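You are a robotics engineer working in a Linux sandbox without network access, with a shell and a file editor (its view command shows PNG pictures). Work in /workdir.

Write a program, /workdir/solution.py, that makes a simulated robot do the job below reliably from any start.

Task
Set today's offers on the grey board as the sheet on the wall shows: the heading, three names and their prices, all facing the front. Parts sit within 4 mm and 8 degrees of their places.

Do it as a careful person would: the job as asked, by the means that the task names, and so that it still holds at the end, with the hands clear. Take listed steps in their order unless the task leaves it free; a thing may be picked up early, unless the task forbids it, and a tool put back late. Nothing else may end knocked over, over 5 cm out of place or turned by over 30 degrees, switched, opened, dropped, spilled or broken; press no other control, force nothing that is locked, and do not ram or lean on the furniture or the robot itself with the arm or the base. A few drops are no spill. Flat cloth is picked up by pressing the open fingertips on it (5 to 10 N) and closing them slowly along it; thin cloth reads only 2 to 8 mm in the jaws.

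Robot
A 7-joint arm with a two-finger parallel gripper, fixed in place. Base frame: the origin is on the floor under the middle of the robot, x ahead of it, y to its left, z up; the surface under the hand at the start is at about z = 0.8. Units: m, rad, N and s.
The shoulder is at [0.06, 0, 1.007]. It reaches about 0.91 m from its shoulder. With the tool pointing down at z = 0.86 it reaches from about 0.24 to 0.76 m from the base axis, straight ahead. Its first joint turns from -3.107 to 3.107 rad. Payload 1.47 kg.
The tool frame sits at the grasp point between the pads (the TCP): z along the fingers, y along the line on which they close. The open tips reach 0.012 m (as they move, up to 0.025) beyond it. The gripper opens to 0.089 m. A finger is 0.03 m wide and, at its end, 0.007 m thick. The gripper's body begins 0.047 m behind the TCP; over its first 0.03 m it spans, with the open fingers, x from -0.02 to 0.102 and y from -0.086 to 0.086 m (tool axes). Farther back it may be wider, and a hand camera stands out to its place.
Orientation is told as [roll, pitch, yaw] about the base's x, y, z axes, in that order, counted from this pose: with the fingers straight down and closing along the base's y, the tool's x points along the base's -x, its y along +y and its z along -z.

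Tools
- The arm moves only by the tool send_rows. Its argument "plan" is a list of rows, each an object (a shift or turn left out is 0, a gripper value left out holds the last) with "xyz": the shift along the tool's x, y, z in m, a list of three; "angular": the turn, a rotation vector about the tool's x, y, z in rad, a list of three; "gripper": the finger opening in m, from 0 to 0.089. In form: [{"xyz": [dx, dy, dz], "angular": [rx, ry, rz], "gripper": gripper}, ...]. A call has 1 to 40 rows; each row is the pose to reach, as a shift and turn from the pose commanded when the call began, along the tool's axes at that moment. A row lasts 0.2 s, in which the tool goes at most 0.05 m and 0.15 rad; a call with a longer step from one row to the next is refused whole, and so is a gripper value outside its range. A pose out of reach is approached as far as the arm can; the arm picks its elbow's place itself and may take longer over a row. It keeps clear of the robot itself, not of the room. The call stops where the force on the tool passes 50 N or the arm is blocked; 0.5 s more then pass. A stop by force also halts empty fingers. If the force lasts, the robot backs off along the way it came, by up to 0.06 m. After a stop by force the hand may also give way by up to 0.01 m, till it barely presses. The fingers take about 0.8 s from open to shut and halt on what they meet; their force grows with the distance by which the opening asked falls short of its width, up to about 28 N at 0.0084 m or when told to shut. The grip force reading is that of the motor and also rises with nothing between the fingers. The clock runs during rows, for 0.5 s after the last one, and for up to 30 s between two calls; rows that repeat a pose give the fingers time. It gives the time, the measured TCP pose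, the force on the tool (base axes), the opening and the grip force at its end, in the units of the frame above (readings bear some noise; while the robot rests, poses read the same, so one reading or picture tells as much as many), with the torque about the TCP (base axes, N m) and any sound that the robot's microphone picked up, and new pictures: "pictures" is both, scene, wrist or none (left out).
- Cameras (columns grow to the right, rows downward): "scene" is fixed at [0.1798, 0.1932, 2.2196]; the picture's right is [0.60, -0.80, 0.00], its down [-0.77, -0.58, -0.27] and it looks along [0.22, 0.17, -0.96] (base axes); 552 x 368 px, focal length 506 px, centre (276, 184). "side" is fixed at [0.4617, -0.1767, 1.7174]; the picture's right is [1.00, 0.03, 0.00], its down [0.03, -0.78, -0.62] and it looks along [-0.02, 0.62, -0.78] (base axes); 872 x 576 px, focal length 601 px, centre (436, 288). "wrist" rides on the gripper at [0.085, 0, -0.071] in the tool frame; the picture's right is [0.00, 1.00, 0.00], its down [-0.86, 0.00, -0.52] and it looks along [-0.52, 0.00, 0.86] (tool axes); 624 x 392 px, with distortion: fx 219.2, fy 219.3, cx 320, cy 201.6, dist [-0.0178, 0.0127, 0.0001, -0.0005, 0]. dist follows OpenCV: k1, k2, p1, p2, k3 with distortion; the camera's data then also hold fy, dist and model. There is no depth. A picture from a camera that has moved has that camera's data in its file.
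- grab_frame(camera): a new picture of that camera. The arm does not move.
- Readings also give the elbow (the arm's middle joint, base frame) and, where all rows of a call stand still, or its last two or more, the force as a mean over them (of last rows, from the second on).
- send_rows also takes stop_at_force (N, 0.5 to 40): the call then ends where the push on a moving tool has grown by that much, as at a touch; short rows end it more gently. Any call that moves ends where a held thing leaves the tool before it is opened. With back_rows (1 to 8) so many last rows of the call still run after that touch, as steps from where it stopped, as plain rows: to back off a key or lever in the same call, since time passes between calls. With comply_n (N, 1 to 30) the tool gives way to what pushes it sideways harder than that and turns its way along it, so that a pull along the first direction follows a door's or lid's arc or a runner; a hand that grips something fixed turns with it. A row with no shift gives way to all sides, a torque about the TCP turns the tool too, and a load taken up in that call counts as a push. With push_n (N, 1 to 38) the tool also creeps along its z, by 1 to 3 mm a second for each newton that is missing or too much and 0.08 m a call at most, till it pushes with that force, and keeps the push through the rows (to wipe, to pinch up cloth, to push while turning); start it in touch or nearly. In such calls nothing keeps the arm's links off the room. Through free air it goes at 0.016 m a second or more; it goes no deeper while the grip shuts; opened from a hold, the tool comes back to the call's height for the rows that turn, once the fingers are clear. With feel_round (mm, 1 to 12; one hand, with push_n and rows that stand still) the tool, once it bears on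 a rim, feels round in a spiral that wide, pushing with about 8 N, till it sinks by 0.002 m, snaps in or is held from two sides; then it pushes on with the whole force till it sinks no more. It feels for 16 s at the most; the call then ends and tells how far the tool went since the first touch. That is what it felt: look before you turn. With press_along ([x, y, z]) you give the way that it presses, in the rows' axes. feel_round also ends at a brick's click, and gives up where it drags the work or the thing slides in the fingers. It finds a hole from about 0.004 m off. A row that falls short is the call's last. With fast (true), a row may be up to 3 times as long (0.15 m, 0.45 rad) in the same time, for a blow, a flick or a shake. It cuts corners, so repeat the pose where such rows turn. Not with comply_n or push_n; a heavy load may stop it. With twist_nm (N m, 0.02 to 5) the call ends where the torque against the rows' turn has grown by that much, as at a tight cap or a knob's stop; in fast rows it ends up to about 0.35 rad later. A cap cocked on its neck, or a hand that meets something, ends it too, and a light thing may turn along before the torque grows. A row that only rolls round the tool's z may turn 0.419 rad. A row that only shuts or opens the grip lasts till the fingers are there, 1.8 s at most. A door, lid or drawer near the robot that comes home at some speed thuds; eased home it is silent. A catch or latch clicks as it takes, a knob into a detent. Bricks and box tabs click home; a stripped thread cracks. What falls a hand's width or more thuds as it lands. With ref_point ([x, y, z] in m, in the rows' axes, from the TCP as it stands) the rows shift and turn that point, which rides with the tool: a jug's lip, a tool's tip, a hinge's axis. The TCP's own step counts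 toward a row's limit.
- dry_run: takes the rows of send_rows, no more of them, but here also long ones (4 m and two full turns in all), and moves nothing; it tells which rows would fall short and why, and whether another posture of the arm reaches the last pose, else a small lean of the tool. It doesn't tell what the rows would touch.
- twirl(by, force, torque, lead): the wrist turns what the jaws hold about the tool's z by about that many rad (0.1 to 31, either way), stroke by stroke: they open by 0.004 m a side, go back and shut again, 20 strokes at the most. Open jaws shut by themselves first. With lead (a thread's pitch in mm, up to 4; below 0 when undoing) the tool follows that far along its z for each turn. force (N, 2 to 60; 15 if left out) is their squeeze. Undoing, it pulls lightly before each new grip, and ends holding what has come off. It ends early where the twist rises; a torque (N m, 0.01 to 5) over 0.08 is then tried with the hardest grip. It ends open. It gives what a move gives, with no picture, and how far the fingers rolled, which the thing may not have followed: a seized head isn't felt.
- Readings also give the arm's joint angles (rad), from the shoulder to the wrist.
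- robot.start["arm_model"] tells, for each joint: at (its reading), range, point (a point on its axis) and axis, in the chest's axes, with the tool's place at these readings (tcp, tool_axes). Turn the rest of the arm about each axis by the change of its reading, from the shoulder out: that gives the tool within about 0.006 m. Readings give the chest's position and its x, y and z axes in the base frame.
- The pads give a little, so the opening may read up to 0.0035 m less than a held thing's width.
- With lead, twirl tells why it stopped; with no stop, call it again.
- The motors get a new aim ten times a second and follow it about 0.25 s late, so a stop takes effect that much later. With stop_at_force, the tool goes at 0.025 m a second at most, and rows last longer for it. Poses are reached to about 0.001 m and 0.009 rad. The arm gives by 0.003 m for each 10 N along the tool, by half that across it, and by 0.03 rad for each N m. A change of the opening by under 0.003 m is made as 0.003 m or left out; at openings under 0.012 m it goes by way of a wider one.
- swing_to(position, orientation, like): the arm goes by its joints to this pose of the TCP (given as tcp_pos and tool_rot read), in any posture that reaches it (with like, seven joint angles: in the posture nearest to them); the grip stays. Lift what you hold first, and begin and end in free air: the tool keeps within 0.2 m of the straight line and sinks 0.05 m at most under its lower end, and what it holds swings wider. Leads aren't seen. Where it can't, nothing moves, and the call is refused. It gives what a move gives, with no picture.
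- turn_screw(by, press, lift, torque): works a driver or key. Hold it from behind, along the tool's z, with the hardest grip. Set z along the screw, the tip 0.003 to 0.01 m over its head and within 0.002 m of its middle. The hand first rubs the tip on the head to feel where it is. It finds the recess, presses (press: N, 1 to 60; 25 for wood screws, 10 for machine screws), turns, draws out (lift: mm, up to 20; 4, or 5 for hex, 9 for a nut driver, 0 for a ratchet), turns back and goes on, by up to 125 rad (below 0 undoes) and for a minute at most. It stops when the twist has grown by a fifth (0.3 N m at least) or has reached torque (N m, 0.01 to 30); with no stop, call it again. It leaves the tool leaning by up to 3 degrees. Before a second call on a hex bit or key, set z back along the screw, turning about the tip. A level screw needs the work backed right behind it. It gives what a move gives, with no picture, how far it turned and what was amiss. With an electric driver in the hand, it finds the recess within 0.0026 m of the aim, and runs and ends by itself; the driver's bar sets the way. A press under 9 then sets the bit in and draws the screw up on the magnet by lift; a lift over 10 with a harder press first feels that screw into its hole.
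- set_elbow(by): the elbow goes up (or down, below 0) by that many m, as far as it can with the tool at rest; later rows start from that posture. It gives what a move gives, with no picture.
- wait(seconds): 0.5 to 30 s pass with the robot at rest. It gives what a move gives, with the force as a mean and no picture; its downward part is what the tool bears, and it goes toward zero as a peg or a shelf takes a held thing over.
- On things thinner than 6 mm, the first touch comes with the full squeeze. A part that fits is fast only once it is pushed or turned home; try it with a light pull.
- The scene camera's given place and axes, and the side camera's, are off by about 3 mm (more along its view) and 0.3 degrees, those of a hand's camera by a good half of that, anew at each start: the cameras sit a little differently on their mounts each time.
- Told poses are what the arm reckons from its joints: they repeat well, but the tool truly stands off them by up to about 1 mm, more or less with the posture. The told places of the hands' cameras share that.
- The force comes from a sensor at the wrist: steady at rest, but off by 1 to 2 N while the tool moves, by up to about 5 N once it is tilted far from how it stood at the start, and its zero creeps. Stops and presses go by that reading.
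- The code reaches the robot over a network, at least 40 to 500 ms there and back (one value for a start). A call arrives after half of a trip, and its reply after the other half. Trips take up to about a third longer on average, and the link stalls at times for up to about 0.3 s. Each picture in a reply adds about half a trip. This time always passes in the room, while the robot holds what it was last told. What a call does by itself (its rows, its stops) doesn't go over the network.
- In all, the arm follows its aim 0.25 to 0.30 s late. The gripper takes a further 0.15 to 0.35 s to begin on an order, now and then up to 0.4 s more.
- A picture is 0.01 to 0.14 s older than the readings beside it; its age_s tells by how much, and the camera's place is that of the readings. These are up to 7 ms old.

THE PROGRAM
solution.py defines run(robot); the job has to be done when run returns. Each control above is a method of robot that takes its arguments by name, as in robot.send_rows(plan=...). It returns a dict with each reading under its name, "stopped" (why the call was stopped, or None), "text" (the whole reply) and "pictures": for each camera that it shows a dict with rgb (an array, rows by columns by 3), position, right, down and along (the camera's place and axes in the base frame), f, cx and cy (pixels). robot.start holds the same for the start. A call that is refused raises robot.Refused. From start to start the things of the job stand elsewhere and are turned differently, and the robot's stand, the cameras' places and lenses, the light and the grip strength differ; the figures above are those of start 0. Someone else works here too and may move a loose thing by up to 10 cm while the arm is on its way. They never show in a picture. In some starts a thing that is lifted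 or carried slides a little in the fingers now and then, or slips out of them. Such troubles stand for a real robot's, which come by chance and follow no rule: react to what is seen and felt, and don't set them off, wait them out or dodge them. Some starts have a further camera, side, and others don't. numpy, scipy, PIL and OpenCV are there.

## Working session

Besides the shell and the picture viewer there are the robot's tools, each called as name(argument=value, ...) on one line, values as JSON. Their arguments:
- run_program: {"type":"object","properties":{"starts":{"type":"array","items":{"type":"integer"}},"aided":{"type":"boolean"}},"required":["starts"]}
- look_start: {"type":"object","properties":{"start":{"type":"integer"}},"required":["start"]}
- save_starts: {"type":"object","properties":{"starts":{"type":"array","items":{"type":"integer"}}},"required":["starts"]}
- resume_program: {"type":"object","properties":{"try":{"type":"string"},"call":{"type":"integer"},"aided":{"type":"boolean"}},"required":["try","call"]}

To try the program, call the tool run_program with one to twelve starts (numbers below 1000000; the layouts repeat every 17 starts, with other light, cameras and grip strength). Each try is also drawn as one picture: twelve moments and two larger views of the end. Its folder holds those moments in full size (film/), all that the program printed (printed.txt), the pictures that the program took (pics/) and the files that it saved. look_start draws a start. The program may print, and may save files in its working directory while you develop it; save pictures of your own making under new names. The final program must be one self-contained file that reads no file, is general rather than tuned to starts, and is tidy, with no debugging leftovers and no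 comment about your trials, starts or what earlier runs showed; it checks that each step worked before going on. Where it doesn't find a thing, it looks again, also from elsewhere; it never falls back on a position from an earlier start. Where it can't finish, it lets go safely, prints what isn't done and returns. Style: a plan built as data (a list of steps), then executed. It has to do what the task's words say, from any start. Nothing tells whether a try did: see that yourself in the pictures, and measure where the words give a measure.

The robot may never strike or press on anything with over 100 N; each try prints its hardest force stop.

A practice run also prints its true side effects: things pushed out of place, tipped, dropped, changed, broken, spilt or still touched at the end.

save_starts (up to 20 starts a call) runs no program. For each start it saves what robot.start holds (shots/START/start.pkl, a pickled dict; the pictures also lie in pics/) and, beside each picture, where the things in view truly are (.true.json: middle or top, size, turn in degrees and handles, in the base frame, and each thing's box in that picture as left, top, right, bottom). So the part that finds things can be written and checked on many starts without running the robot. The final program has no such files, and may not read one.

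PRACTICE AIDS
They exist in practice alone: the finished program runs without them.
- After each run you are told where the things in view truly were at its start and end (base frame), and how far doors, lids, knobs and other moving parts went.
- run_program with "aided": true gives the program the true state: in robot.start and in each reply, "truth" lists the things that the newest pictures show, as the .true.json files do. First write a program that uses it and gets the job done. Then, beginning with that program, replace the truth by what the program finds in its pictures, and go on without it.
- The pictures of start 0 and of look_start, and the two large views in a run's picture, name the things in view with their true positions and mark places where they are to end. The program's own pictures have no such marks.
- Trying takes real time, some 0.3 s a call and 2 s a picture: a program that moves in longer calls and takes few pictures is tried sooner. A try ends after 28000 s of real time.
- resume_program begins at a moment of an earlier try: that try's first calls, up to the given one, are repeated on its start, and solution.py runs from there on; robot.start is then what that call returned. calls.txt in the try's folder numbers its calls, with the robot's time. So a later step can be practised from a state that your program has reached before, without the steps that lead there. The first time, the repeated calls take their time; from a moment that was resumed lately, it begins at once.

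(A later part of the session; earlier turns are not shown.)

```bash
cd /workdir && head -c 29000 src/p50_job*
```

```text
# ---------------------------------------------------------------- the job

@dataclass(eq=False)
class Part:
    """A plate or a tile. It stands in a rack's slot, or else is about at 'place' or was found as 'box'.

    'drawn' lists from where and which way the fingertips have drawn it.
    """
    length: float
    face: np.ndarray
    rack: Rack
    slot: int
    place: np.ndarray = None
    box: Box = None
    drawn: list = field(default_factory=list)

    @property
    def half(self):
        return np.array([self.length, THICK, HEIGHT]) / 2

    def lose(self, place):
        """Notes that the part is no longer in a slot, but somewhere near this place."""
        if self.rack:
            del self.rack.parts[self.slot]
        self.rack, self.box, self.place = None, None, np.array([place[0], place[1], COUNTER_Z])


@dataclass
class Step:
    what: str
    action: object
    arguments: tuple = ()


def slot_name(slot):
    if slot < 4:
        return f"name {slot}" if slot else "the heading"
    return f"digit {(slot - 4) % 3 + 1} of price {(slot - 4) // 3 + 1}"


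class Job:
    def __init__(self, robot):
        self.arm = Arm(robot)
        self.board = self.counter = self.wall = self.fields = self.grip = None
        self.holders, self.parts, self.views, self.wanted = [], [], [], []

    # ------------------------------------------------------------ the plans

    def survey_plan(self):
        return [Step("find the board", self.find_board),
                Step("check the hand camera against the board", self.calibrate),
                Step("read the sheet", self.read_sheet),
                Step("look over the left holder", self.survey_holder, (-1,)),
                Step("look over the right holder", self.survey_holder, (1,)),
                Step("pair the sheet's fields with parts", self.choose_parts)]

    def work_plan(self):
        return [Step(f"set {slot_name(slot)}", self.set_part, (part, slot)) for slot, part in enumerate(self.wanted)]

    def closing_plan(self):
        return ([Step("slide a holder back", self.put_back, (holder,)) for holder in self.holders]
                + [Step("make the board agree with the sheet", self.check_board)])

    # ------------------------------------------------------------ getting about

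    def room(self, without=None):
        loose = [part.box for part in self.parts if part.box and part is not without]
        return Room(self.counter, self.wall, [self.board] + self.holders, loose)

    def side(self, point):
        return 1 if self.counter.local(point)[0] > 0 else -1

    def forward_to(self, pose, line):
        """The pose, moved away from the wall till it is no farther back than this line of the counter's frame."""
        return pose.plus(-max(0.0, self.counter.local(pose.pos)[1] - line) * self.counter.axes[:, 1])

    def way_to(self, goal, start=None, held=None, room=None):
        """Poses that lead up, across and down to the goal. The wrist turns level and well clear of the wall."""
        stops = [start or self.arm.pose, goal]
        if abs(goal.yaw - stops[0].yaw) > 0.5:
            stops[1:1] = [self.forward_to(pose.level(), -0.02) for pose in stops]
        height = 0.0 if held else SAFE_Z
        if self.wall:
            points = hand_points(0.0, WIDE_OPEN)
            if held:
                width = 2 * np.abs(held.axes[1]) @ held.half
                points = np.vstack([hand_points(width, width), held.points((9, 2, 4))])
            path = stops[:1] + in_steps(stops, 0.015, 0.1)
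            height = max(height, 0.012 + (room or self.room()).grown(0.012).clear_height(path, points))
        return [pose.at_least(height).within_reach(0.005 if held else 0.015) for pose in stops] + [goal]

    def look_from(self, rack, place, yaw, pitch=0.0, **options):
        """The view from a place and with a gaze that are given in a rack's frame."""
        goal = self.arm.camera_at(rack.world(place), rack.yaw + yaw, pitch)
        return self.arm.look(*self.way_to(goal), grip=None if self.arm.holding else WIDE_OPEN, **options)

    def unwind(self):
        """Goes to an easy place with the wrist in the middle of its range and the elbow over the arm."""
        place = SHOULDER + 0.32 * unit((self.counter.origin - SHOULDER) * [1, 1, 0]) + 0.1 * UP
        self.arm.go(*self.way_to(Pose(place, wound(place, 0.0, scope=0.0))))
        if self.arm.askew:
            self.arm.straighten()
            log("straightened", self.arm.reply["joint angles"])

    def mind_elbow(self):
        if self.arm.askew:
            self.unwind()

    def grasp_pose(self, rack, slot, above=0.0):
        """The pose for the part in a slot, with the hand camera on the side away from the board."""
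        pos = rack.rim(slot) + (GRIP_HEIGHT - SLOT_DEPTH + above) * UP
        return Pose(pos, wound(pos, rack.yaw - np.pi * (self.side(pos) > 0)))

    # ------------------------------------------------------------ the survey

    def find_board(self):
        arm = self.arm
        for bearing in (None, 0.6, 0.0, -0.6, 1.2):
            if bearing is not None:
                place = np.array([0.4 * np.cos(bearing), 0.4 * np.sin(bearing), 1.15])
                arm.look(arm.pose.at_least(1.1), Pose(place, wound(place, bearing - np.pi / 2)), pictures="both")
            self.views = [arm.view("scene"), arm.view()]
            score, place, yaw = spot_board(self.views)
            if score < 0.25:
                continue
            self.board, self.counter = Rack(BOARD_SLOTS, BOARD_BLOCKS, place, yaw), Rack([], [], place, yaw)
            self.views.append(self.look_from(self.board, (-0.085, -0.1, 0.35), 0.0, pictures="both"))
            self.board, _, share = fit_rack(self.board, self.views[-1:], (8, 5, 3, 2), (0.01, 0.01, 0.003, 0.03))
            log("board", score, share)
            if share > 0.7:
                self.views.append(arm.view("scene"))
                return
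        raise Trouble("the board was not found")

    def calibrate(self):
        """Finds how the hand camera sits on its mount from views of the board from four sides."""
        views = [self.look_from(self.board, *station) for station in (
            ((0.07, -0.02, 0.25), -np.pi), ((0.0, 0.03, 0.26), -np.pi / 2), ((-0.07, -0.02, 0.25), 0.0),
            ((-0.06, -0.14, 0.24), np.pi / 2 - 0.45, -0.3))]
        self.board, self.arm.camera_error, share = fit_rack(
            self.board, views + self.views[2:3], (5, 3, 2, 2), (0.01, 0.01, 0.001, 0.03),
            camera_spread=(0.003,) * 3 + (0.004,) * 3)
        log("cal", share, self.board.origin, np.degrees(self.board.yaw), self.arm.camera_error * 1000)
        if share < 0.7:
            raise Trouble("the views of the board do not agree")
        self.counter = Rack([], [], self.board.origin, self.board.yaw)

    def read_sheet(self):
        views = []
        for place in ((-0.05, -0.12, 0.40), (-0.17, -0.14, 0.42), (0.05, -0.17, 0.44), (-0.1, -0.2, 0.36)):
            views.append(self.look_from(self.counter, place, np.pi / 2 - 0.45, -0.85))
            if len(views) > 1:
                wall = wall_distance(views[-2:], self.counter)
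                self.fields = read_sheet(views, self.counter, wall)
                if self.fields:
                    self.wall = wall
                    return
        raise Trouble("the sheet could not be read")

    def locate_holder(self, side):
        """Looks for the holder on one side of the board and tells which kind it is."""
        views = self.views
        for aside, forward in ((0.08, 0.02), (0.03, 0.09), (0.12, -0.02), (0.0, 0.0)):
            _, place, yaw = spot_holder(views, self.counter, side)
            rough = Rack([], [], place - 0.018 * UP, yaw)
            top = self.look_from(rough, (aside * side, -forward, 0.27), -np.pi * (side > 0), pictures="both")
            views = [top, self.arm.view("scene")]
            _, place, yaw = spot_holder(views, self.counter, side)
            kinds = [Rack(slots, blocks, place - 0.018 * UP, yaw, dict.fromkeys(range(len(slots))))
                     for slots, blocks in ((PLATE_SLOTS, PLATE_BLOCKS), (TILE_SLOTS, TILE_BLOCKS))]
            fits = [fit_rack(kind, [top], (8, 5, 3, 2), (0.01, 0.01, 0.001, 0.05), with_parts=True) for kind in kinds]
            holder, _, share = max(fits, key=lambda fit: fit[2])
            log("holder", side, np.array([fit[2] for fit in fits]), holder.origin, np.degrees(holder.yaw))
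            if share > 0.7:
                self.views = views + self.views
                return holder
        raise Trouble("a holder was not found")

    def relocate(self, rack):
        """Finds the board or a holder anew."""
        for x, y in ((0.0, -0.12), (-0.06, -0.06), (0.06, -0.16)):
            view = self.look_from(self.counter, self.counter.local(rack.origin) + [x, y, 0.34], np.pi / 2 - 0.45)
            found, share = find_moved(rack, view)
            log("rack", 0, np.array([share]), found.origin, np.degrees(found.yaw))
            if share > 0.8:
                rack.origin, rack.yaw = found.origin, found.yaw
                return
        raise Trouble("the board or a holder was not found again")

    def survey_holder(self, side):
        for _ in range(3):
            self.mind_elbow()
            holder = self.locate_holder(side)
            views = [self.look_from(holder, (0, y, 0.17), np.pi / 2, -0.35) for y in (-0.17, -0.055)]
            holder, _, share = fit_rack(holder, views + self.views[:1], (3, 2), (0.001, 0.001, 0.001, 0.005),
                                        with_parts=True)
            log("fronts", share, holder.origin[2] * 1000)
            if share > 0.8:
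                break
        else:
            raise Trouble("the parts in a holder could not be made out")
        for slot in holder.parts:
            holder.parts[slot] = Part(holder.slots[slot][3], face_of(holder, slot, views), holder, slot)
        self.holders.append(holder)
        self.parts += holder.parts.values()

    def choose_parts(self):
        scores = np.array([[likeness(wanted, part.face) if part.length == slot[3] else -9.0 for part in self.parts]
                           for wanted, slot in zip(self.fields, BOARD_SLOTS)])
        slots, chosen = linear_sum_assignment(scores, maximize=True)
        log("scores", chosen, scores[slots, chosen])
        if len(slots) < len(BOARD_SLOTS) or scores[slots, chosen].min() < 0.7:
            raise Trouble("a field has no part like it")
        self.wanted = [self.parts[k] for k in chosen]

    # ------------------------------------------------------------ taking from a holder

    def shortfall(self, holder, slot):
        """How far the holder has to come forward for the hand to get at this slot."""
        for pull in np.arange(0, 0.2, 0.004):
            pose = self.grasp_pose(holder, slot, 0.064).plus(-pull * self.counter.axes[:, 1])
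            if pose.spare_reach() > 0.008 and self.wall - self.counter.local(pose.pos)[1] > WALL_ROOM:
                break
        return pull

    def close_on(self, holder, slot):
        """Grips the part in a slot. If it is not where it had been, finds the holder anew and returns False."""
        arm = self.arm
        view = arm.look(*self.way_to(self.grasp_pose(holder, slot, 0.045)), grip=AJAR)
        fitted, _, share = fit_rack(holder, [view], (8, 5, 3, 2), (0.004, 0.004, 0.00005, 0.03), with_parts=True)
        log("hover", slot, round(share, 2), (fitted.origin - holder.origin) @ holder.axes * 1000)
        if share > 0.6:
            holder.origin, holder.yaw = fitted.origin, fitted.yaw
            if arm.move(self.grasp_pose(holder, slot, 0.03), self.grasp_pose(holder, slot), guard=4):
                arm.go(grip=0.0)
                if abs(arm.opening - THICK) < 0.004:
                    return True
            log("grip failed", arm.reply["stopped"], arm.opening)
            self.let_go()
        self.relocate(holder)
        return False

    def let_go(self):
        arm = self.arm
        arm.move(grip=min(max(arm.opening, THICK) + 0.012, WIDE_OPEN))
        self.grip = None
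        arm.move(arm.pose.plus(0.045 * arm.pose.frame[:, 2]).within_reach(0.002), step=0.025)

    def slide(self, holder, shift):
        """Slides a holder over the counter by a part that stands in it."""
        ends = [holder, replace(holder, origin=holder.origin + shift)]
        handle = min(holder.parts, key=lambda slot: (max(self.shortfall(end, slot) for end in ends),
                                                     abs(holder.slots[slot][0]), abs(holder.slots[slot][1])))
        if self.close_on(holder, handle):
            start = self.arm.pose
            self.arm.move(start.plus(shift), guard=15)
            moved = (self.arm.pose.pos - start.pos) * [1, 1, 0]
            holder.origin, holder.slid = holder.origin + moved, holder.slid + moved
            log("slid", holder.slid @ self.board.axes * 1000, self.arm.reply["stopped"])
            self.let_go()

    def take(self, part):
        holder, misses = part.rack, 0
        for _ in range(6):
            if self.shortfall(holder, part.slot) > 0:
                pull = max(self.shortfall(holder, other.slot) for other in self.wanted if other.rack is holder)
                self.slide(holder, -(pull + 0.006) * self.counter.axes[:, 1])
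            elif self.close_on(holder, part.slot):
                self.grip = Grip(-GRIP_HEIGHT * UP, self.side(self.arm.pose.pos) > 0)
                part.lose(self.arm.pose.pos)
                self.carry(*(self.arm.pose.plus(height * UP) for height in (0.006, 0.016, 0.035, 0.064)))
                return
            elif (misses := misses + 1) == 3:
                part.lose(holder.rim(part.slot))
                break
        raise Trouble("the part could not be taken")

    def put_back(self, holder):
        for _ in range(3):
            if np.linalg.norm(holder.slid) > 0.01:
                self.slide(holder, -holder.slid)
        if np.linalg.norm(holder.slid) > 0.01:
            raise Trouble("the holder would not slide")

    # ------------------------------------------------------------ taking a part that has fallen

    def look_round(self, centre, yaw, height):
        """Views of a place from four sides, from this height or as low as the things around it allow."""
        arm, room, views, poses = self.arm, self.room().grown(0.02), [], []
        for gaze in yaw + np.pi / 2 * np.arange(4):
            pose = arm.camera_at(centre + turn("z", gaze) @ [-0.09, 0.0, height], gaze)
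            camera_back = -0.11 * np.sin(pose.yaw - self.counter.yaw)
            pose = self.forward_to(pose, self.wall - 0.11 - max(0.0, camera_back - 0.04))
            pose = pose.at_least(0.015 + room.clear_height([pose], hand_points(WIDE_OPEN, WIDE_OPEN)))
            poses.append(pose.within_reach())
        poses.sort(key=lambda pose: pose.yaw)
        for pose in poses[::1 if arm.pose.yaw < np.mean([pose.yaw for pose in poses]) else -1]:
            try:
                views.append(arm.look(*self.way_to(pose), grip=WIDE_OPEN))
            except Trouble:
                log("look failed")
                continue
        if len(views) < 2:
            raise Trouble("the place could not be looked at")
        return views

    def spot(self, part, place, seed):
        """Looks for a fallen part from high over a place."""
        views = self.look_round(place, self.counter.yaw, 0.26)
        for holder in self.holders:
            fitted, _, share = fit_rack(holder, views, (5, 3, 2), (0.002, 0.002, 0.0001, 0.01), with_parts=True)
            if share > 0.6:
                holder.origin, holder.yaw = fitted.origin, fitted.yaw
        part.box, merit = find_loose(part, views, self.room(part), place, 0.2, seed)
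        log("rough", merit, describe(self, part))

    def search(self, part):
        """Looks for a fallen part till close views bear out where it was thought. Tells if its front was seen."""
        places = [part.place, part.place, self.counter.world([*FREE_SPOTS[0], 0]), self.board.origin]
        places += [holder.origin for holder in self.holders]
        self.arm.move(self.arm.pose.at_least(SAFE_Z).within_reach(0.005))
        for count in range(9):
            self.mind_elbow()
            if not part.box and not places:
                break
            if not part.box:
                self.spot(part, places.pop(0), count)
            thought, room = part.box, self.room(part)
            level = thought.axes[:, np.abs(thought.axes[2]).argmin()]
            views = self.look_round(thought.centre, np.arctan2(level[1], level[0]) + 0.35, 0.15)
            part.box, merit = find_loose(part, views, room, thought.centre, 0.04 + part.length / 2, count)
            log("close", merit, describe(self, part))
            if merit < 0.12:
                part.box = None
            elif np.linalg.norm(part.box.centre - thought.centre) < 0.01:
                part.box, front_seen = facing(part, part.box, views, room)
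                log("facing", front_seen, describe(self, part))
                return front_seen
        raise Trouble("the fallen part was not found")

    def drag(self, part):
        """Draws a fallen part into the open with the shut fingertips. Returns False if there is no way to."""
        arm, room, box = self.arm, self.room(), part.box
        for pose, shift in drags(box, self.room(part), part.drawn)[:12]:
            there = self.way_to(pose.plus(0.012 * UP), room=room)
            if arm.reaches(there + [pose, pose.plus(shift)]):
                part.drawn.append((box.centre, unit(shift)))
                log("drag", shift @ self.counter.axes * 1000, np.degrees(pose.angles))
                arm.go(*there, grip=0.0)
                if not arm.move(pose.plus(-0.006 * UP), guard=2.5, step=0.002):
                    log("touch", (arm.pose.pos - pose.pos) * 1000, arm.reply["ft_force"])
                    arm.draw_along(shift)
                    log("drawn", (arm.pose.pos - pose.pos - shift) * 1000, arm.reply["ft_force"], arm.reply["stopped"])
                    part.lose(box.centre + shift)
                    part.box = replace(box, centre=box.centre + shift)
                arm.move(arm.pose.plus(0.02 * UP).within_reach(0.002), step=0.01)
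                return True
        return False

    def make_room(self, part):
        """Slides the holder next to a fallen part a little away from the board."""
        side = self.side(part.box.centre)
        outward = side * self.counter.axes[:, 0]
        holder = next(holder for holder in self.holders if self.side(holder.origin) == side)
        if holder.slid @ outward > 0.03 or abs(self.board.local(part.box.centre)[0]) > 0.2:
            raise Trouble("the fallen part lies where the fingers cannot get at it")
        self.slide(holder, 0.02 * outward)

    def regrasps(self, part, front_seen):
        """The grasps of a fallen part that the arm can do, each with its way there and on to where it is put."""
        room, others = self.room(), self.room(part)
        for grasp in islice(grasps(part.box, front_seen, others), 60):
            there = self.way_to(grasp.stand_off(grasp.pose), room=room) + [grasp.pose]
            if grasp.up is None:
                if self.arm.reaches(there):
                    yield grasp, there, None
                continue
            for rest in islice(resting_poses(grasp, others), 3):
                onward = self.way_to(rest.plus(0.008 * UP), grasp.pose, grasp.held, others)
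                if self.arm.reaches(there + onward + [rest, grasp.stand_off(rest)]):
                    yield grasp, there, onward + [rest]
                    break

    def pick(self, grasp, there):
        """Grips a fallen part and lifts it a little. Returns False if it did not get hold of it."""
        arm = self.arm
        arm.go(*there[:-1], grip=grasp.opening)
        arm.move(there[-1], guard=4)
        log("pick", (arm.pose.pos - there[-1].pos) * 1000, arm.reply["ft_force"])
        if np.linalg.norm(arm.pose.pos - there[-1].pos) < 0.003:
            arm.move(grip=0.0)
            log("closed", arm.opening * 1000, arm.reply["ft_force"])
            if -0.005 < arm.opening - grasp.width < 0.002:
                arm.move(arm.pose.plus(0.012 * UP), step=0.004)
                return arm.opening > grasp.width - 0.005
            arm.move(grip=grasp.opening)
        arm.move(there[-2], guard=10)
        return False

    def put_down(self, part, grasp, onward):
        arm, rest = self.arm, onward[-1]
        self.carry(*onward[:-1], step=0.03)
        self.carry(rest.plus(-0.005 * UP), guard=2.5, step=0.002)
        log("put", (arm.pose.pos - rest.pos) * 1000, arm.reply["ft_force"], arm.opening * 1000)
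        arm.move(grip=grasp.opening)
        arm.move(grasp.stand_off(arm.pose), step=0.015)
        part.lose(rest.pos)
        part.box = grasp.part_at(rest)

    def recover(self, part):
        """Turns a fallen part over, grasp by grasp, till it can be taken by its upper edge, and takes it."""
        misses = 0
        for _ in range(10):
            front_seen = self.search(part)
            self.unwind()
            choices = list(islice(self.regrasps(part, front_seen), 1 + misses))
            if not choices:
                if not self.drag(part):
                    self.make_room(part)
                continue
            grasp, there, onward = choices[-1]
            log("grasp", describe_grasp(grasp, onward))
            if not self.pick(grasp, there):
                misses += 1
                continue
            part.lose(self.arm.pose.pos)
            if onward is None:
                self.grip = Grip(grasp.held.centre - HEIGHT / 2 * UP, grasp.held.axes[1, 1] < 0)
                return
            self.put_down(part, grasp, [pose.at_least(self.arm.pose.pos[2]) for pose in onward[:1]] + onward[1:])
            misses = 0
        raise Trouble("the fallen part could not be stood up")

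    # ------------------------------------------------------------ setting on the board

    def carry(self, *poses, **options):
        """A move with a part in the hand. With a guard it tells whether it ended without a touch."""
        arm = self.arm
        done = arm.move(*poses, **options)
        if arm.opening < 0.003 or "left the tool" in (arm.reply["stopped"] or ""):
            log("DROP", arm.opening, arm.reply["stopped"], self.board.local(arm.pose.pos))
            raise Dropped("the part fell")
        if not done and "guard" not in options:
            raise Trouble(f"the arm did not get through ({arm.reply['stopped'] or 'it fell short'})")
        return done

    def over(self, board, slot, above):
        """The pose that holds the part's lower edge this far over a slot, leaning if the reach is short."""
        foot = board.rim(slot)
        yaw = wound(foot, board.yaw - np.pi * self.grip.reverse)
        for lean in np.radians(np.arange(0, 6.1, 0.5)) * np.cos(yaw - board.yaw):
            if self.grip.pose_for(foot + max(above, 0.0) * UP, yaw, lean).spare_reach() > 0.005:
                break
        return self.grip.pose_for(foot + above * UP, yaw, lean)

    def held_place(self):
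        """The middle of the held part's lower edge and the part's axes."""
        pose = self.arm.measured()
        return pose.pos + pose.frame @ self.grip.offset, pose.frame @ self.grip.axes

    def depth(self, slot):
        """How far the held part's lower edge is below the rim of a slot."""
        return self.board.rim(slot)[2] - self.held_place()[0][2]

    def note_touch(self, slot):
        """Takes a touch above a slot as a sign that the part has slid down in the fingers, and backs off."""
        self.grip.offset += np.clip(self.depth(slot), -MOST_SLIDE, 0.0) * UP
        self.carry(self.arm.pose.plus(0.009 * UP), hold=2, pictures="wrist")

    def bring(self, part, slot):
        """Carries the held part to over its slot, with room for it to have slid down in the fingers."""
        held = Box(self.grip.offset + (HEIGHT / 2 - 0.006) * UP, self.grip.axes, part.half + 0.006 * UP)
        self.carry(*self.way_to(self.over(self.board, slot, MOST_SLIDE), held=held)[:-1])

    def aim(self, part, slot):
        """Looks at the held part over its slot. Measures the grip and returns the board as seen, or None."""
        arm, (x, y) = self.arm, BOARD_SLOTS[slot][:2]
        pose = self.over(self.board, slot, 0.009)
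        if any(BOARD_SLOTS[other][1] == y and (BOARD_SLOTS[other][0] > x) == self.grip.reverse
               for other in self.board.parts):
            pose = pose.plus(0.038 * UP + 0.018 * self.board.axes[:, 1]).within_reach(0.003)
            self.carry(arm.pose.at_least(pose.pos[2]).within_reach(0.003))
        if not self.carry(pose, guard=4, hold=1, pictures="wrist"):
            log("early", self.depth(slot) * 1000)
            self.note_touch(slot)
        view = arm.view()
        arm.pose = Pose.of(*view.hand[:2], arm.pose.yaw)
        self.grip = fit_grip(view, part.length, self.grip)
        foot, axes = self.held_place()

        def behind_part(points, view):
            return hidden((points - foot) @ axes, (view.pos - foot) @ axes, [part_block(part.length, 0.002)])
        board, _, share = fit_rack(self.board, [view], (4, 3, 2), (0.002, 0.002, 0.0001, 0.004),
                                   cover=behind_part, few=6)
        log("over", slot, share, (board.origin - self.board.origin) @ board.axes * 1000, "grip",
            (self.grip.offset + GRIP_HEIGHT * UP) * 1000, np.degrees([self.grip.tilt, self.grip.skew, arm.pose.roll]))
        return board if share > 0.7 else None

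    def insert(self, part, slot):
        """Lowers the held part into its slot. If it meets the rim, it feels its way in."""
        board_checked = False
        for count in range(6):
            board = self.aim(part, slot)
            if not board_checked and (not board or count == 2):
                self.relocate(self.board)
                self.grip, board_checked = replace(self.grip, offset=-GRIP_HEIGHT * UP), True
                self.bring(part, slot)
                continue
            board = board or self.board
            ready, home = self.over(board, slot, 0.004), self.over(board, slot, -SLOT_DEPTH - 0.002)
            self.carry(ready.at_least(self.arm.pose.pos[2] - 0.005), ready, home, guard=5, step=0.003)
            log("depth", self.depth(slot) * 1000, self.arm.reply["ft_force"])
            if -0.004 < self.depth(slot) < 0.008:
                self.carry(home, guard=7, step=0.002)
                log("depth 2", self.depth(slot) * 1000, self.arm.reply["ft_force"])
            if -0.004 < self.depth(slot) < 0.008:
                self.arm.feel_round()
                log("felt", self.depth(slot) * 1000, self.arm.reply["ft_force"])
            if self.depth(slot) > 0.008 and self.arm.holding:
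                return
            self.note_touch(slot)
        raise Trouble("the part does not go into its slot")

    def put_aside(self, part):
        """Stands what the hand holds on the free counter in front of the board."""
        arm, room = self.arm, self.room().grown(0.03)
        spot = max((self.counter.world([x, y, 0.18]) for x, y in FREE_SPOTS), key=room.clearance)
        arm.move(*self.way_to(Pose(spot, wound(spot, self.counter.yaw)), held=Box(-0.03 * UP, np.eye(3), part.half)))
        arm.move(Pose(arm.pose.pos * [1, 1, 0] + (COUNTER_Z + 0.02) * UP, *arm.pose.angles), guard=3)
        part.lose(arm.pose.pos)
        part.box = Box(part.place + HEIGHT / 2 * UP, self.counter.axes, part.half)
        self.let_go()

    def set_part(self, part, slot):
        failures = 0
        for _ in range(8):
            try:
                self.mind_elbow()
                (self.take if part.rack else self.recover)(part)
                self.bring(part, slot)
                self.insert(part, slot)
            except Dropped:
                part.lose(self.arm.pose.pos)
                self.grip = None
            except Exception as trouble:
                log("TROUBLE", slot, repr(trouble), _trace(trouble))
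                if self.arm.holding:
                    self.put_aside(part)
                if (failures := failures + 1) == 3:
                    raise
            else:
                self.let_go()
                self.board.parts[slot], part.rack, part.slot = part, self.board, slot
                return
        raise Trouble("the part keeps falling")

    # ------------------------------------------------------------ the end

    def faults(self):
        """Looks at the board from the front. Returns the slots that do not show their field of the sheet."""
        self.mind_elbow()
        views = [self.look_from(self.board, (x, y, z), np.pi / 2, -0.35)
                 for x, y, z in ((0.05, -0.19, 0.19), (-0.04, -0.1, 0.24))]
        scores = [likeness(field, face_of(self.board, slot, views)) for slot, field in enumerate(self.fields)]
        log("final", np.arr
```

```bash
cd /workdir && sed -n '/^    def faults/,$p' src/p50_job.py; cat src/p30_arm.py
```

```text
    def faults(self):
        """Looks at the board from the front. Returns the slots that do not show their field of the sheet."""
        self.mind_elbow()
        views = [self.look_from(self.board, (x, y, z), np.pi / 2, -0.35)
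                 for x, y, z in ((0.05, -0.19, 0.19), (-0.04, -0.1, 0.24))]
        scores = [likeness(field, face_of(self.board, slot, views)) for slot, field in enumerate(self.fields)]
        log("final", np.array(scores))
        return [slot for slot, score in enumerate(scores) if score < 0.8]

    def check_board(self):
        faults = self.faults()
        if len(faults) > 3:
            self.relocate(self.board)
            faults = self.faults()
        for slot in faults:
            part = self.wanted[slot]
            if part.rack is self.board:
                part.lose(self.board.rim(slot))
            attempt(Step(f"set {slot_name(slot)} anew", self.set_part, (part, slot)))
        if faults and (faults := self.faults()):
            raise Trouble("not right: " + ", ".join(map(slot_name, faults)))

    def withdraw(self):
        self.look_from(self.counter, (-0.085, -0.12, 0.37), 0.0)


def attempt(step):
    """Runs a step. Says so if it did not work."""
    try:
        step.action(*step.arguments)
    except Exception as trouble:
        log('FAILED', _trace(trouble))
        print(f"Not done: {step.what} ({trouble}).")
        return False
    return True


def run(robot):
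    job = Job(robot)
    if all(attempt(step) for step in job.survey_plan()):
        for step in job.work_plan() + job.closing_plan():
            attempt(step)
    else:
        print("Not done: the offers are not set.")
    if job.board:
        attempt(Step("move the hand clear", job.withdraw))


# ---------------------------------------------------------------- the arm

@dataclass
class Pose:
    """A tool pose. At yaw 0 the hand camera looks along +x; a negative pitch raises its gaze.

    The yaw is not wrapped: it also tells which way the wrist is wound.
    """
    pos: np.ndarray
    yaw: float
    roll: float = 0.0
    pitch: float = 0.0

    @classmethod
    def of(cls, pos, axes, near_yaw):
        yaw, roll, pitch = Rotation.from_matrix(axes @ TOOL_DOWN).as_euler("ZXY")
        return cls(np.array(pos, float), near_yaw + wrap(yaw - near_yaw), roll, pitch)

    @property
    def frame(self):
        """The hand's axes with z from the fingers to the wrist."""
        return turn("ZXY", self.yaw, self.roll, self.pitch)

    @property
    def axes(self):
        return self.frame @ TOOL_DOWN

    @property
    def angles(self):
        return np.array([self.yaw, self.roll, self.pitch])

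    def plus(self, shift):
        return Pose(self.pos + shift, *self.angles)

    def level(self):
        return Pose(self.pos, self.yaw)

    def row_to(self, other):
        """The other pose as a row of a call that begins at this one."""
        return {"xyz": ((other.pos - self.pos) @ self.axes).tolist(),
                "angular": Rotation.from_matrix(self.axes.T @ other.axes).as_rotvec().tolist()}

    def at_least(self, height):
        return self.plus(max(0.0, height - self.pos[2]) * UP)

    def spare_reach(self):
        """How much farther the arm could stretch in this pose."""
        back = -self.axes[:, 2]
        span = self.pos + TOOL_LENGTH * back - SHOULDER
        along = span @ back
        return ARM_LENGTH - np.hypot(along, np.linalg.norm(span - along * back) - WRIST_OFFSET)

    def within_reach(self, spare=0.015):
        """This pose, drawn toward the robot as far as needed."""
        pose = self
        for _ in range(100):
            if pose.spare_reach() >= spare:
                break
            pose = pose.plus(0.003 * unit((SHOULDER - pose.pos) * [1, 1, 0]))
        return pose


def wound(pos, yaw, scope=WRIST_RANGE):
    """The yaw as the wrist can take it at this place, or the nearest that it can."""
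    middle = np.arctan2(pos[1], pos[0] - SHOULDER[0]) - np.pi
    return middle + np.clip(wrap(yaw - middle), -scope, scope)


def in_steps(poses, step, swing):
    """The straight lines from pose to pose, cut into steps no longer than these (m, rad)."""
    path = []
    for last, pose in zip(poses, poses[1:]):
        shift, change = pose.pos - last.pos, pose.angles - last.angles
        count = max(1, int(np.ceil(max(np.linalg.norm(shift) / step, np.abs(change).sum() / swing))))
        path += [Pose(last.pos + shift * k / count, *(last.angles + change * k / count))
                 for k in range(1, count + 1)]
    return path


class Arm:
    """Moves the tool through poses, keeps track of where it is told to be and takes pictures."""

    def __init__(self, robot):
        self.robot, self.reply = robot, robot.start
        joints = self.reply["joint angles"]
        pos = self.reply["tcp_pos"]
        self.pose = Pose(np.array(pos, float), np.arctan2(pos[1], pos[0] - SHOULDER[0]) - np.pi - joints[6])
        self.pose = self.measured()
        self.mounts, self.camera_error, self.shut = [], np.zeros(6), False

    def measured(self):
        axes = turn("xyz", *self.reply["tool_rot"]) @ TOOL_DOWN
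        return Pose.of(self.reply["tcp_pos"], axes, self.pose.yaw)

    @property
    def opening(self):
        return self.reply["opening"]

    @property
    def holding(self):
        return self.shut and self.opening > 0.003

    def view(self, camera="wrist"):
        """The picture of the last reply. The hand camera's place also gives the finest tool pose."""
        view = View(self.reply["pictures"][camera])
        if camera != "wrist":
            return view
        read = self.measured()
        if len(self.mounts) < 12:
            self.mounts.append(np.vstack([view.axes, view.pos - read.pos]) @ read.axes)
        mount = np.mean(self.mounts, 0)
        axes = Rotation.from_matrix(view.axes.T @ mount[:3]).as_matrix()
        view.hand = (view.pos - axes @ mount[3], axes, self.opening)
        return view.shifted(self.camera_error)

    def move(self, *poses, grip=None, step=0.04, guard=None, hold=0, pictures="none"):
        """Goes through the poses in straight lines. Returns False if something stopped it."""
        path = in_steps([self.pose, *(poses or [self.pose])], step, 0.14)
        path += path[-1:] * hold
        self.shut = self.shut if grip is None else grip == 0
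        while path:
            start, rows = self.pose, []
            while path and len(rows) < 40 and np.abs(path[0].angles - start.angles).sum() < 2.9:
                self.pose = path.pop(0)
                rows.append(start.row_to(self.pose) | ({} if grip is None else {"gripper": float(grip)}))
            options = {"stop_at_force": guard} if guard else {}
            try:
                self.reply = self.robot.send_rows(plan=rows, pictures="none" if path else pictures, **options)
            except self.robot.Refused as refusal:
                self.pose = start
                raise Trouble(f"a move was refused ({refusal})") from None
            if self.reply["stopped"] or np.linalg.norm(self.reply["tcp_pos"] - self.pose.pos) > 0.006 \
                    or "out of reach" in self.reply["text"]:
                self.pose = self.measured()
                return False
        return True

    def reaches(self, poses):
        """Whether the arm can get through all these poses from where it is."""
        rows, last = [self.pose.row_to(pose) for pose in in_steps([self.pose, *poses], 1.0, 1.5)], np.zeros(3)
        for row in rows:
            short = np.array(row["angular"])
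            last = min(short, short - 2 * np.pi * unit(short), key=lambda way: np.linalg.norm(way - last))
            row["angular"] = last.tolist()
        try:
            return "fall short" not in self.robot.dry_run(plan=rows)["text"]
        except self.robot.Refused:
            return False

    @property
    def askew(self):
        """Whether the elbow or the wrist has drifted so far round that a joint may run out of travel."""
        joints = self.reply["joint angles"]
        return abs(joints[2]) > 1.2 or abs(joints[4]) > 1.5

    def straighten(self):
        """Swings the elbow back over the arm. The tool keeps its pose."""
        bearing = np.arctan2(self.pose.pos[1], self.pose.pos[0] - SHOULDER[0])
        posture = [bearing, -0.3, 0.0, 1.9, 0.0, 1.45, bearing - np.pi - self.pose.yaw]
        try:
            self.reply = self.robot.swing_to(position=self.reply["tcp_pos"], orientation=self.reply["tool_rot"],
                                             like=[float(angle) for angle in posture])
        except self.robot.Refused:
            return
        self.settle()

    def feel_round(self):
        """Presses along the tool and feels round in a small spiral till the held part sinks."""
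        self.reply = self.robot.send_rows(plan=[{"xyz": [0, 0, 0]}] * 3, push_n=8, feel_round=3, pictures="none")
        self.settle()

    def draw_along(self, shift):
        """Presses down lightly and goes sideways."""
        rows = [self.pose.row_to(pose) for pose in in_steps([self.pose, self.pose.plus(shift)], 0.006, 1.0)]
        self.reply = self.robot.send_rows(plan=rows, push_n=4, press_along=(-UP @ self.pose.axes).tolist(),
                                          pictures="none")
        self.settle()

    def settle(self):
        """Takes the commanded pose anew from the readings."""
        self.pose = self.measured()

    def go(self, *poses, **options):
        """A move through free air."""
        if not self.move(*poses, **options):
            raise Trouble(f"the arm did not get through ({self.reply['stopped'] or 'it fell short'})")

    def look(self, *poses, pictures="wrist", **options):
        """Goes through the poses in free air, settles and returns the hand camera's view."""
        self.go(*poses, hold=2, pictures=pictures, **options)
        view = self.view()
        self.pose = Pose.of(*view.hand[:2], self.pose.yaw)
        return view

    def camera_at(self, place, yaw, pitch=0.0):
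        """The pose that brings the hand camera as near to this place and gaze as the arm can."""
        mount = np.mean(self.mounts, 0)[3]
        pose = Pose(place, wound(place, yaw), 0.0, pitch)
        for _ in range(2):
            pose = Pose(place - pose.axes @ mount, pose.yaw, 0.0, pitch).within_reach()
            pose.yaw = wound(pose.pos, yaw)
        return pose
```

```bash
cd /workdir && cat src/p45_regrasp.py src/p35_grip.py; cat summ.py pic.py ed.py
```

```text
# ---------------------------------------------------------------- standing a fallen part up again

def tip_reach(opening):
    """How far the fingertips stand beyond the TCP."""
    return np.sqrt(0.055 ** 2 - (opening / 2 - 0.009) ** 2) - 0.03


def hand_points(shut, opening):
    """Points on the hand in its own frame, over all that the fingers pass between two openings."""
    fingers = [(x, side * y, back - tip_reach(shut)) for side in (-1, 1) for x in np.linspace(-0.015, 0.015, 5)
               for back in (0, 0.005, 0.01, 0.017, 0.025, 0.034, 0.044, 0.055)
               for y in np.linspace(shut / 2, opening / 2 + 0.007 + 0.4 * back, 3)]
    width = 0.056 + 0.35 * opening
    body = [(x, y, 0.036 + 0.15 * abs(y)) for x in np.linspace(-0.021, 0.021, 5)
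            for y in np.linspace(-width, width, 15)]
    camera = [(x, y, 0.052) for x in np.linspace(-0.107, -0.03, 8) for y in np.linspace(-0.055, 0.055, 11)]
    camera += [(-0.11, y, z) for y in np.linspace(-0.055, 0.055, 11) for z in (0.07, 0.09, 0.11)]
    wrist = [(0.043 * np.cos(angle), 0.056 * np.sin(angle), z) for angle in np.arange(16) * np.pi / 8
             for z in np.arange(0.075, 0.16, 0.012)]
    wrist += [(0.06 * np.cos(angle), 0.06 * np.sin(angle), z) for angle in np.arange(12) * np.pi / 6
              for z in np.arange(0.17, 0.31, 0.035)]
    return np.array(fingers + body + camera + wrist)


def cramp(place, back):
    """How cramped the arm is with the TCP here and the wrist in this direction from it: 0 is easy, 1 too much."""
    return max(0.0, 0.35 - np.linalg.norm(place + TOOL_LENGTH * back - SHOULDER)) / 0.1


def turns_left(half, up):
    """How many quarter turns in the hand a part needs when this axis of it points up."""
    if up[2]:
        return 0 if up[2] > 0 else 2
    return 2 if up[1] and 2 * half[0] > WIDE_OPEN else 1


@dataclass
class Grasp:
    """A way to take a fallen part. 'held' is the part in the hand's frame.

    'up' is the part's axis that is to point up when it is put down, or None if it can go to the board.
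    """
    cost: float
    pose: Pose
    held: Box
    width: float
    opening: float
    margin: float
    up: np.ndarray = None

    def fits(self, pose, room):
        points = pose.pos + hand_points(self.width, self.opening) @ pose.frame.T
        in_reach = pose.spare_reach() > 0.004 and cramp(pose.pos, pose.frame[:, 2]) < 1
        return in_reach and room.clearance(points).min() > 0.0005

    def part_at(self, pose):
        return Box(pose.pos + pose.frame @ self.held.centre, pose.frame @ self.held.axes, self.held.half)

    def stand_off(self, pose):
        """The pose from which the open fingers slide over the part."""
        way = unit(pose.frame[2] * [1, 0, 1])
        ahead = (self.held.points() @ way).max() - (hand_points(self.width, self.opening)[:240] @ way).min()
        return pose.plus((ahead + 0.008) * pose.frame @ way)


def hand_frames(box):
    """The hand's frames in which the pads lie on two opposite sides of the box, with the width between."""
    for across in range(3):
        one, other = box.axes[:, (across + 1) % 3], box.axes[:, (across + 2) % 3]
        for sign, angle in product((1, -1), np.radians(np.arange(0, 360, 7.5))):
            y, z = sign * box.axes[:, across], np.cos(angle) * one + np.sin(angle) * other
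            if 2 * box.half[across] < 0.07 and z[2] > np.cos(MOST_LEAN):
                yield across, np.column_stack([np.cross(y, z), y, z])


def grasps(box, front_known, room):
    """All ways to take a fallen part that keep clear of the room, the most useful first."""
    rooms = {margin: room.grown(margin) for margin in (0.004, 0.001)}
    pad = np.array([(x, 0, z) for x in np.arange(-0.014, 0.015, 0.002) for z in np.arange(0.001, 0.03, 0.002)])
    found = []
    for across, frame in hand_frames(box):
        pose = Pose.of(box.centre, frame @ TOOL_DOWN, 0.0)
        yaw = wound(box.centre, pose.yaw, WRIST_RANGE - 0.5 * np.arccos(min(frame[2, 2], 1.0)))
        if abs(wrap(yaw - pose.yaw)) > 1e-6:
            continue
        width, axes = 2 * box.half[across], frame.T @ box.axes
        extent = np.abs(axes) @ box.half
        tips = np.array([(x, 0, extent[2] - depth) for x in np.linspace(-1, 1, 11) * extent[0]
                         for depth in np.arange(0.005, 0.04, 0.001)])
        area = 4e-6 * (np.abs((tips[:, None] + pad) @ axes) < box.half).all(2).sum(1)
        tips, area = tips[area > 3.5e-5], area[area > 3.5e-5]
        tcps = tips + tip_reach(width) * UP
        for margin, grown in rooms.items():
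            opening = width + 0.004 + 2.5 * margin
            hand = hand_points(width, opening)
            free = grown.clearance(box.centre + (tcps @ frame.T)[:, None] + hand @ frame.T).min(1) > 0.0008
            costs = (0.4 * (margin < 0.002) + 0.5 * (1 - frame[2, 2]) + 0.004 / np.sqrt(area)
                     + 2 * np.linalg.norm(tips, axis=1) + 0.5 * cramp(box.centre, frame[:, 2]))
            choices = [(up, 2 * turns_left(box.half, up) + 0.5 * (1 - (axes @ up)[2]),
                        (tcps @ axes @ up + (hand @ axes @ up).min() > 0.0008 - np.abs(up) @ box.half))
                       for up in np.vstack([np.eye(3), -np.eye(3)]) if (axes @ up)[2] > np.cos(MOST_LEAN)]
            if front_known and across == 1 and axes[2, 2] > 0.999:
                centred = (np.abs(tips[:, 0]) < 0.001) & (tips[:, 2] > 0.0005) & (tips[:, 2] < 0.008)
                choices.append((None, -3.0, centred))
            for up, cost, allowed in choices:
                for k in [k for k in np.argsort(costs) if free[k] and allowed[k]][:1]:
                    found.append(Grasp(cost + costs[k], Pose(box.centre + frame @ tcps[k], yaw, pose.roll, pose.pitch),
                                       Box(-tcps[k], axes, box.half), width, opening, margin, up))
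    for grasp in sorted(found, key=lambda grasp: grasp.cost):
        way = grasp.stand_off(grasp.pose).pos - grasp.pose.pos
        if all(grasp.fits(grasp.pose.plus(share * way), rooms[grasp.margin]) for share in np.linspace(0, 1, 5)):
            yield grasp


def resting_poses(grasp, room):
    """The poses that put the held part down on the free counter so that the next grasp gets it further."""
    held, counter, wide = grasp.held, room.counter, room.grown(0.006)
    up, turns = held.axes @ grasp.up, turns_left(held.half, grasp.up)
    pitch, height = np.arctan2(-up[0], up[2]), np.abs(grasp.up) @ held.half
    across = turn("y", pitch) @ held.axes[:, np.abs(grasp.up).argmin()]
    found = []
    for wish in counter.yaw - np.arctan2(across[1], across[0]) + np.radians(np.arange(0, 360, 30)):
        for rank, (x, y) in enumerate(FREE_SPOTS):
            centre = counter.world([x, y, height])
            pose = Pose(centre, wound(centre, wish, WRIST_RANGE - 0.5 * abs(pitch)), 0.0, pitch)
            pose = pose.plus(-pose.frame @ held.centre)
            box = grasp.part_at(pose)
            if abs(wrap(pose.yaw - wish)) < 1e-6 and grasp.fits(pose, wide) \
                    and wide.clearance(box.points((9, 3, 5))).min() > -0.001:
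                next_ups = ([box.axes[:, 0]], [box.axes[:, 2]], [box.axes[:, 0], -box.axes[:, 0]])[turns]
                next_cost = min(bool(turns) * cramp(centre, unit(way + UP)) + 0.2 * (way @ counter.axes[:, 1]) ** 2
                                for way in next_ups)
                found.append((cramp(pose.pos, pose.frame[:, 2]) + next_cost + 0.03 * rank
                              + 0.02 * abs(pose.yaw - grasp.pose.yaw), pose))
                break
    for _, pose in sorted(found, key=lambda entry: entry[0])[:5]:
        after = next(grasps(grasp.part_at(pose), True, room), None)
        if after and (after.up is None or turns_left(held.half, after.up) < turns):
            yield pose


def fingertip_poses(box, room):
    """The poses that set the shut fingertips on a part's upper side, the plainest first."""
    upward, hand = np.abs(box.axes[2]).argmax(), hand_points(0.0, 0.0)
    normal = box.axes[:, upward] * np.sign(box.axes[2, upward])
    top = Box(box.centre + box.half[upward] * normal, box.axes, 0.65 * box.half * (np.arange(3) != upward))
    leans = [(0.0, 0.0)] + [lean for size in (0.3, -0.3, 0.6, -0.6) for lean in ((size, 0.0), (0.0, size))]
    found = []
    for (roll, pitch), wish in product(leans, room.counter.yaw + np.arange(12) * np.pi / 6):
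        pose = Pose(top.centre, wound(top.centre, wish, WRIST_RANGE - 0.3), roll, pitch)
        points = hand @ pose.frame.T
        tip = points[points[:, 2] < points[:, 2].min() + 0.0005].mean(0)
        for spot in np.unique(top.points((3, 3, 3)), axis=0):
            placed = Pose(spot - tip, *pose.angles)
            if placed.spare_reach() > 0.006 and room.clearance(placed.pos + points).min() > 0.002:
                found.append((abs(roll + pitch) + 20 * np.linalg.norm(spot - top.centre), placed))
    return [pose for _, pose in sorted(found, key=lambda entry: entry[0])]


def drags(box, room, tried):
    """Ways to draw a fallen part to where it lies more freely: the fingertips' pose on it and their shift.

    tried: places and directions that are not to be repeated.
    """
    narrow, wide, ground = room.grown(-0.003), room.grown(0.003), room.grown(0.006).grown(-0.025)
    body, flat = box.points((7, 3, 5)), abs(box.axes[2, 1]) > 0.7
    space = distance_to((room.heights > body[:, 2].min() + 0.004) | (room.heights < COUNTER_Z - 0.01)) * room.CELL
    ways = np.array([turn("z", room.counter.yaw + k * np.pi / 8)[:, 0] for k in range(16)])
    shifts = ways[:, None] * np.arange(0.0, 0.2 if flat else 0.04, 0.008)[:, None]
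    moved = body + shifts[:, :, None]
    cells = room.cells(moved)
    outreach = np.linalg.norm((box.centre + shifts - SHOULDER)[..., :2], axis=2)
    worth = (np.minimum(space[cells[..., 1], cells[..., 0]], 0.05).mean(2) - 0.3 * (outreach - 0.62).clip(0)
             - 0.03 * np.linalg.norm(shifts, axis=2))
    slides = narrow.clearance(moved).min(2) > -0.003
    slides &= ground.clearance(box.centre + shifts) < ground.clearance(box.centre) + 0.004
    for place, way in tried:
        slides[(ways @ way > 0.6) & (np.linalg.norm(place - box.centre) < 0.006)] = False
    found = []
    for rank, pose in enumerate(fingertip_poses(box, wide)[:40]):
        hand = pose.pos + hand_points(0.0, 0.0) @ pose.frame.T
        free = np.logical_and.accumulate(slides & (wide.clearance(hand + shifts[:, :, None]).min(2) > 0.002), 1)
        gains = free * (worth - worth[0, 0])
        if gains.max() > 0.003:
            found.append((gains.max() - 0.0003 * rank, pose, shifts.reshape(-1, 3)[gains.argmax()]))
    return [entry[1:] for entry in sorted(found, key=lambda entry: -entry[0])]


# ---------------------------------------------------------------- the part in the hand

@dataclass
class Grip:
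    """How a part sits in the hand's frame: the middle of its lower edge, its tilt and its skew.

    'reverse' tells that its front is on the hand's +y side.
    """
    offset: np.ndarray
    reverse: bool
    tilt: float = 0.0
    skew: float = 0.0

    @property
    def axes(self):
        return turn("ZY", self.skew, self.tilt)

    def pose_for(self, foot, yaw, roll=0.0):
        """The tool pose that sets the part upright with its lower edge at 'foot'."""
        pose = Pose(foot, yaw - self.skew, roll, -self.tilt)
        return pose.plus(-pose.frame @ self.offset)


def part_block(length, grow=0.0):
    return np.array([-length / 2, -THICK / 2, 0]) - grow, np.array([length / 2, THICK / 2, HEIGHT]) + grow


def corner_signs(view, eye, angles, coloured):
    """For each bearing along a held part: how much it looks like its lower, near or far upper corner."""
    rays = np.stack([np.sin(angles), 0 * angles, -np.cos(angles)], -1)
    strip = eye + 0.11 * rays[:, None] + np.linspace(-0.0012, 0.0012, 5)[:, None] * [0, 1, 0]
    profile = (view.sample(strip) ** 2.2).mean(1)
    own = np.median(profile[(angles > 0.6) & (angles < 0.68)], 0)
    trait = own - coloured * own.mean()
    amount = profile @ trait / (own @ trait + 1e-9)
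    rise = 10 * gaussian_filter1d(amount, 4, order=1)
    change = 10 * np.sqrt((gaussian_filter1d(profile, 4, axis=0, order=1) ** 2).mean(1))
    change /= gaussian_filter1d(profile.mean(1), 12) + 0.02
    if coloured:
        within = minimum_filter1d(amount, 30) > 0.4
        signs = [rise, gaussian_filter1d(change * within, 10), -rise]
    else:
        signs = [10 * gaussian_filter1d(np.sqrt(amount.clip(0)), 4, order=1), -rise, 0.5 * change]
    return [np.log1p(sign.clip(0) / 0.1) for sign in signs]


def fit_grip(view, length, grip):
    """Measures the grip anew. The camera sees the part edge-on: three of its corners tell its place."""
    view = view.within(view.hand[0], view.hand[1] @ TOOL_DOWN)
    eye, angles = view.pos * [1, 0, 1], np.arange(-0.3, 1.3, 0.001)
    signs = corner_signs(view, eye, angles, length > TILE)
    passed = np.cumsum((signs[0] - 0.5).clip(0)) / 20
    end, top = length / 2 - EDGE_RADIUS, HEIGHT - EDGE_RADIUS

    def merit(x, z, tilt):
        def bearing(along, up, side):
            across = x + along * np.cos(tilt) + up * np.sin(tilt) - eye[0]
            below = eye[2] - (z - along * np.sin(tilt) + up * np.cos(tilt))
            return np.arctan2(across, below) + side * EDGE_RADIUS / np.hypot(across, below)
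        corners = [np.minimum(bearing(-end, EDGE_RADIUS + 0.0003, -1), bearing(-end, top, -1)),
                   bearing(-end, top, 0), bearing(end, top, 1)]
        inside = np.interp(corners[0] + 0.06, angles, passed) - np.interp(corners[0] + 0.015, angles, passed)
        changes = (x - grip.offset[0]) / 0.0012, (z - grip.offset[2]) / 0.0007, (tilt - grip.tilt) / 0.012
        return (sum(np.interp(corner, angles, sign) for corner, sign in zip(corners, signs)) - inside
                - 0.2 * sum(np.log1p(change ** 2) for change in changes))

    best = np.array([grip.offset[0], -GRIP_HEIGHT - 0.009, grip.tilt])
    for spans in ((0.012, 0.017, 0.2), (0.001, 0.0015, 0.015)):
        trials = np.meshgrid(*(at + np.linspace(-span, span, 61) for at, span in zip(best, spans)))
        merits = merit(*trials)
        best = np.array([trial.flat[merits.argmax()] for trial in trials])
    grip = Grip(np.array([best[0], 0.0, best[1]]), grip.reverse, best[2])
    body = Rack([], [part_block(length)], np.zeros(3), 0.0)
    body = fit_rack(body, [view.within(grip.offset, grip.axes)], (4, 3, 2), (1e-5, 0.001, 1e-5, 0.003),
                    spacing=0.003)[0]
    return replace(grip, offset=grip.offset + body.origin, skew=body.yaw)
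import sys,glob,re
for d in sorted(glob.glob(sys.argv[1])):
    out=[]
    for l in open(d+'/log.txt'):
        m=re.match(r'\[(\d+)\] (\w+) ?(.*)',l)
        if not m: continue
        i,k,r=m.groups()
        e=re.search(r'err \[(.*?)\]',r); e=f"e{sum(float(v)**2 for v in e[1].split()[:2])**.5:.0f}" if e else ''
        if k=='TESTDROP': test=i
        elif k=='DROP': out.append(f"\n  [{i}]{'drop' if 'test' in r else 'SLIP'}")
        elif k=='rough': out.append(f"R{r[1:4]}{e}{re.sub(' +',' ',re.search(r'at (.*?]) up (.*?])',r)[0][3:])}")
        elif k=='close': out.append(f"c{r[1:4]}{e}")
        elif k=='facing': out[-1]+='F' if r.startswith('True') else 'f'
        elif k=='grasp': out.append('<'+re.sub(r' up (\[.*\]|None)','',r)+'>')
        elif k=='pick' and not r.startswith('[0. 0. 0.]'): out.append('TOUCH'+r.split(']')[0])
        elif k in('TROUBLE','look','grip'): out.append(f"\n  [{i}]{k} {r}")
        elif k in('drag','early','BELIEF','FAILED'): out.append(k+re.sub(r'\.\d*','',re.sub(' +',' ',r)).split(']')[0][:30])
        elif k=='rack' and int(i)>18: out.append('rack'+str(max(float(v) for v in r.split('[')[1].split(']')[0].split()))[:4])
        elif k=='felt' and float(r.split()[0])<8: out.append('feltfail')
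        elif k=='over' and float(r.split()[1])<0.8: out.append(f"[{i}]share{r.split()[1]}")
        elif k=='final': out.append('\n  final min '+str(min(float(v) for v in r.strip('[] \n').split())))
    print(d[5:],i,' '.join(out))
import sys,cv2,numpy as np
from replay import load
from mont import mont
d=sys.argv[1]; L=load('runs/'+d); ims=[]
for a in sys.argv[2:]:
    i=int(a)
    p=L[i][2]['pictures'].get('wrist')
    if not p: print('none at',i); continue
    im=cv2.imread(p['file']); cv2.putText(im,a,(4,14),0,0.5,(0,255,255),1); ims.append(im)
mont(ims,'tmp/a.png',2)
def sub(path, old, new, count=1):
    s=open(path).read(); assert old in s, (path, old); open(path,'w').write(s.replace(old,new,count))
def between(path, a, b, new):
    s=open(path).read(); i=s.index(a); j=s.index(b,i); open(path,'w').write(s[:i]+new+s[j:])
```

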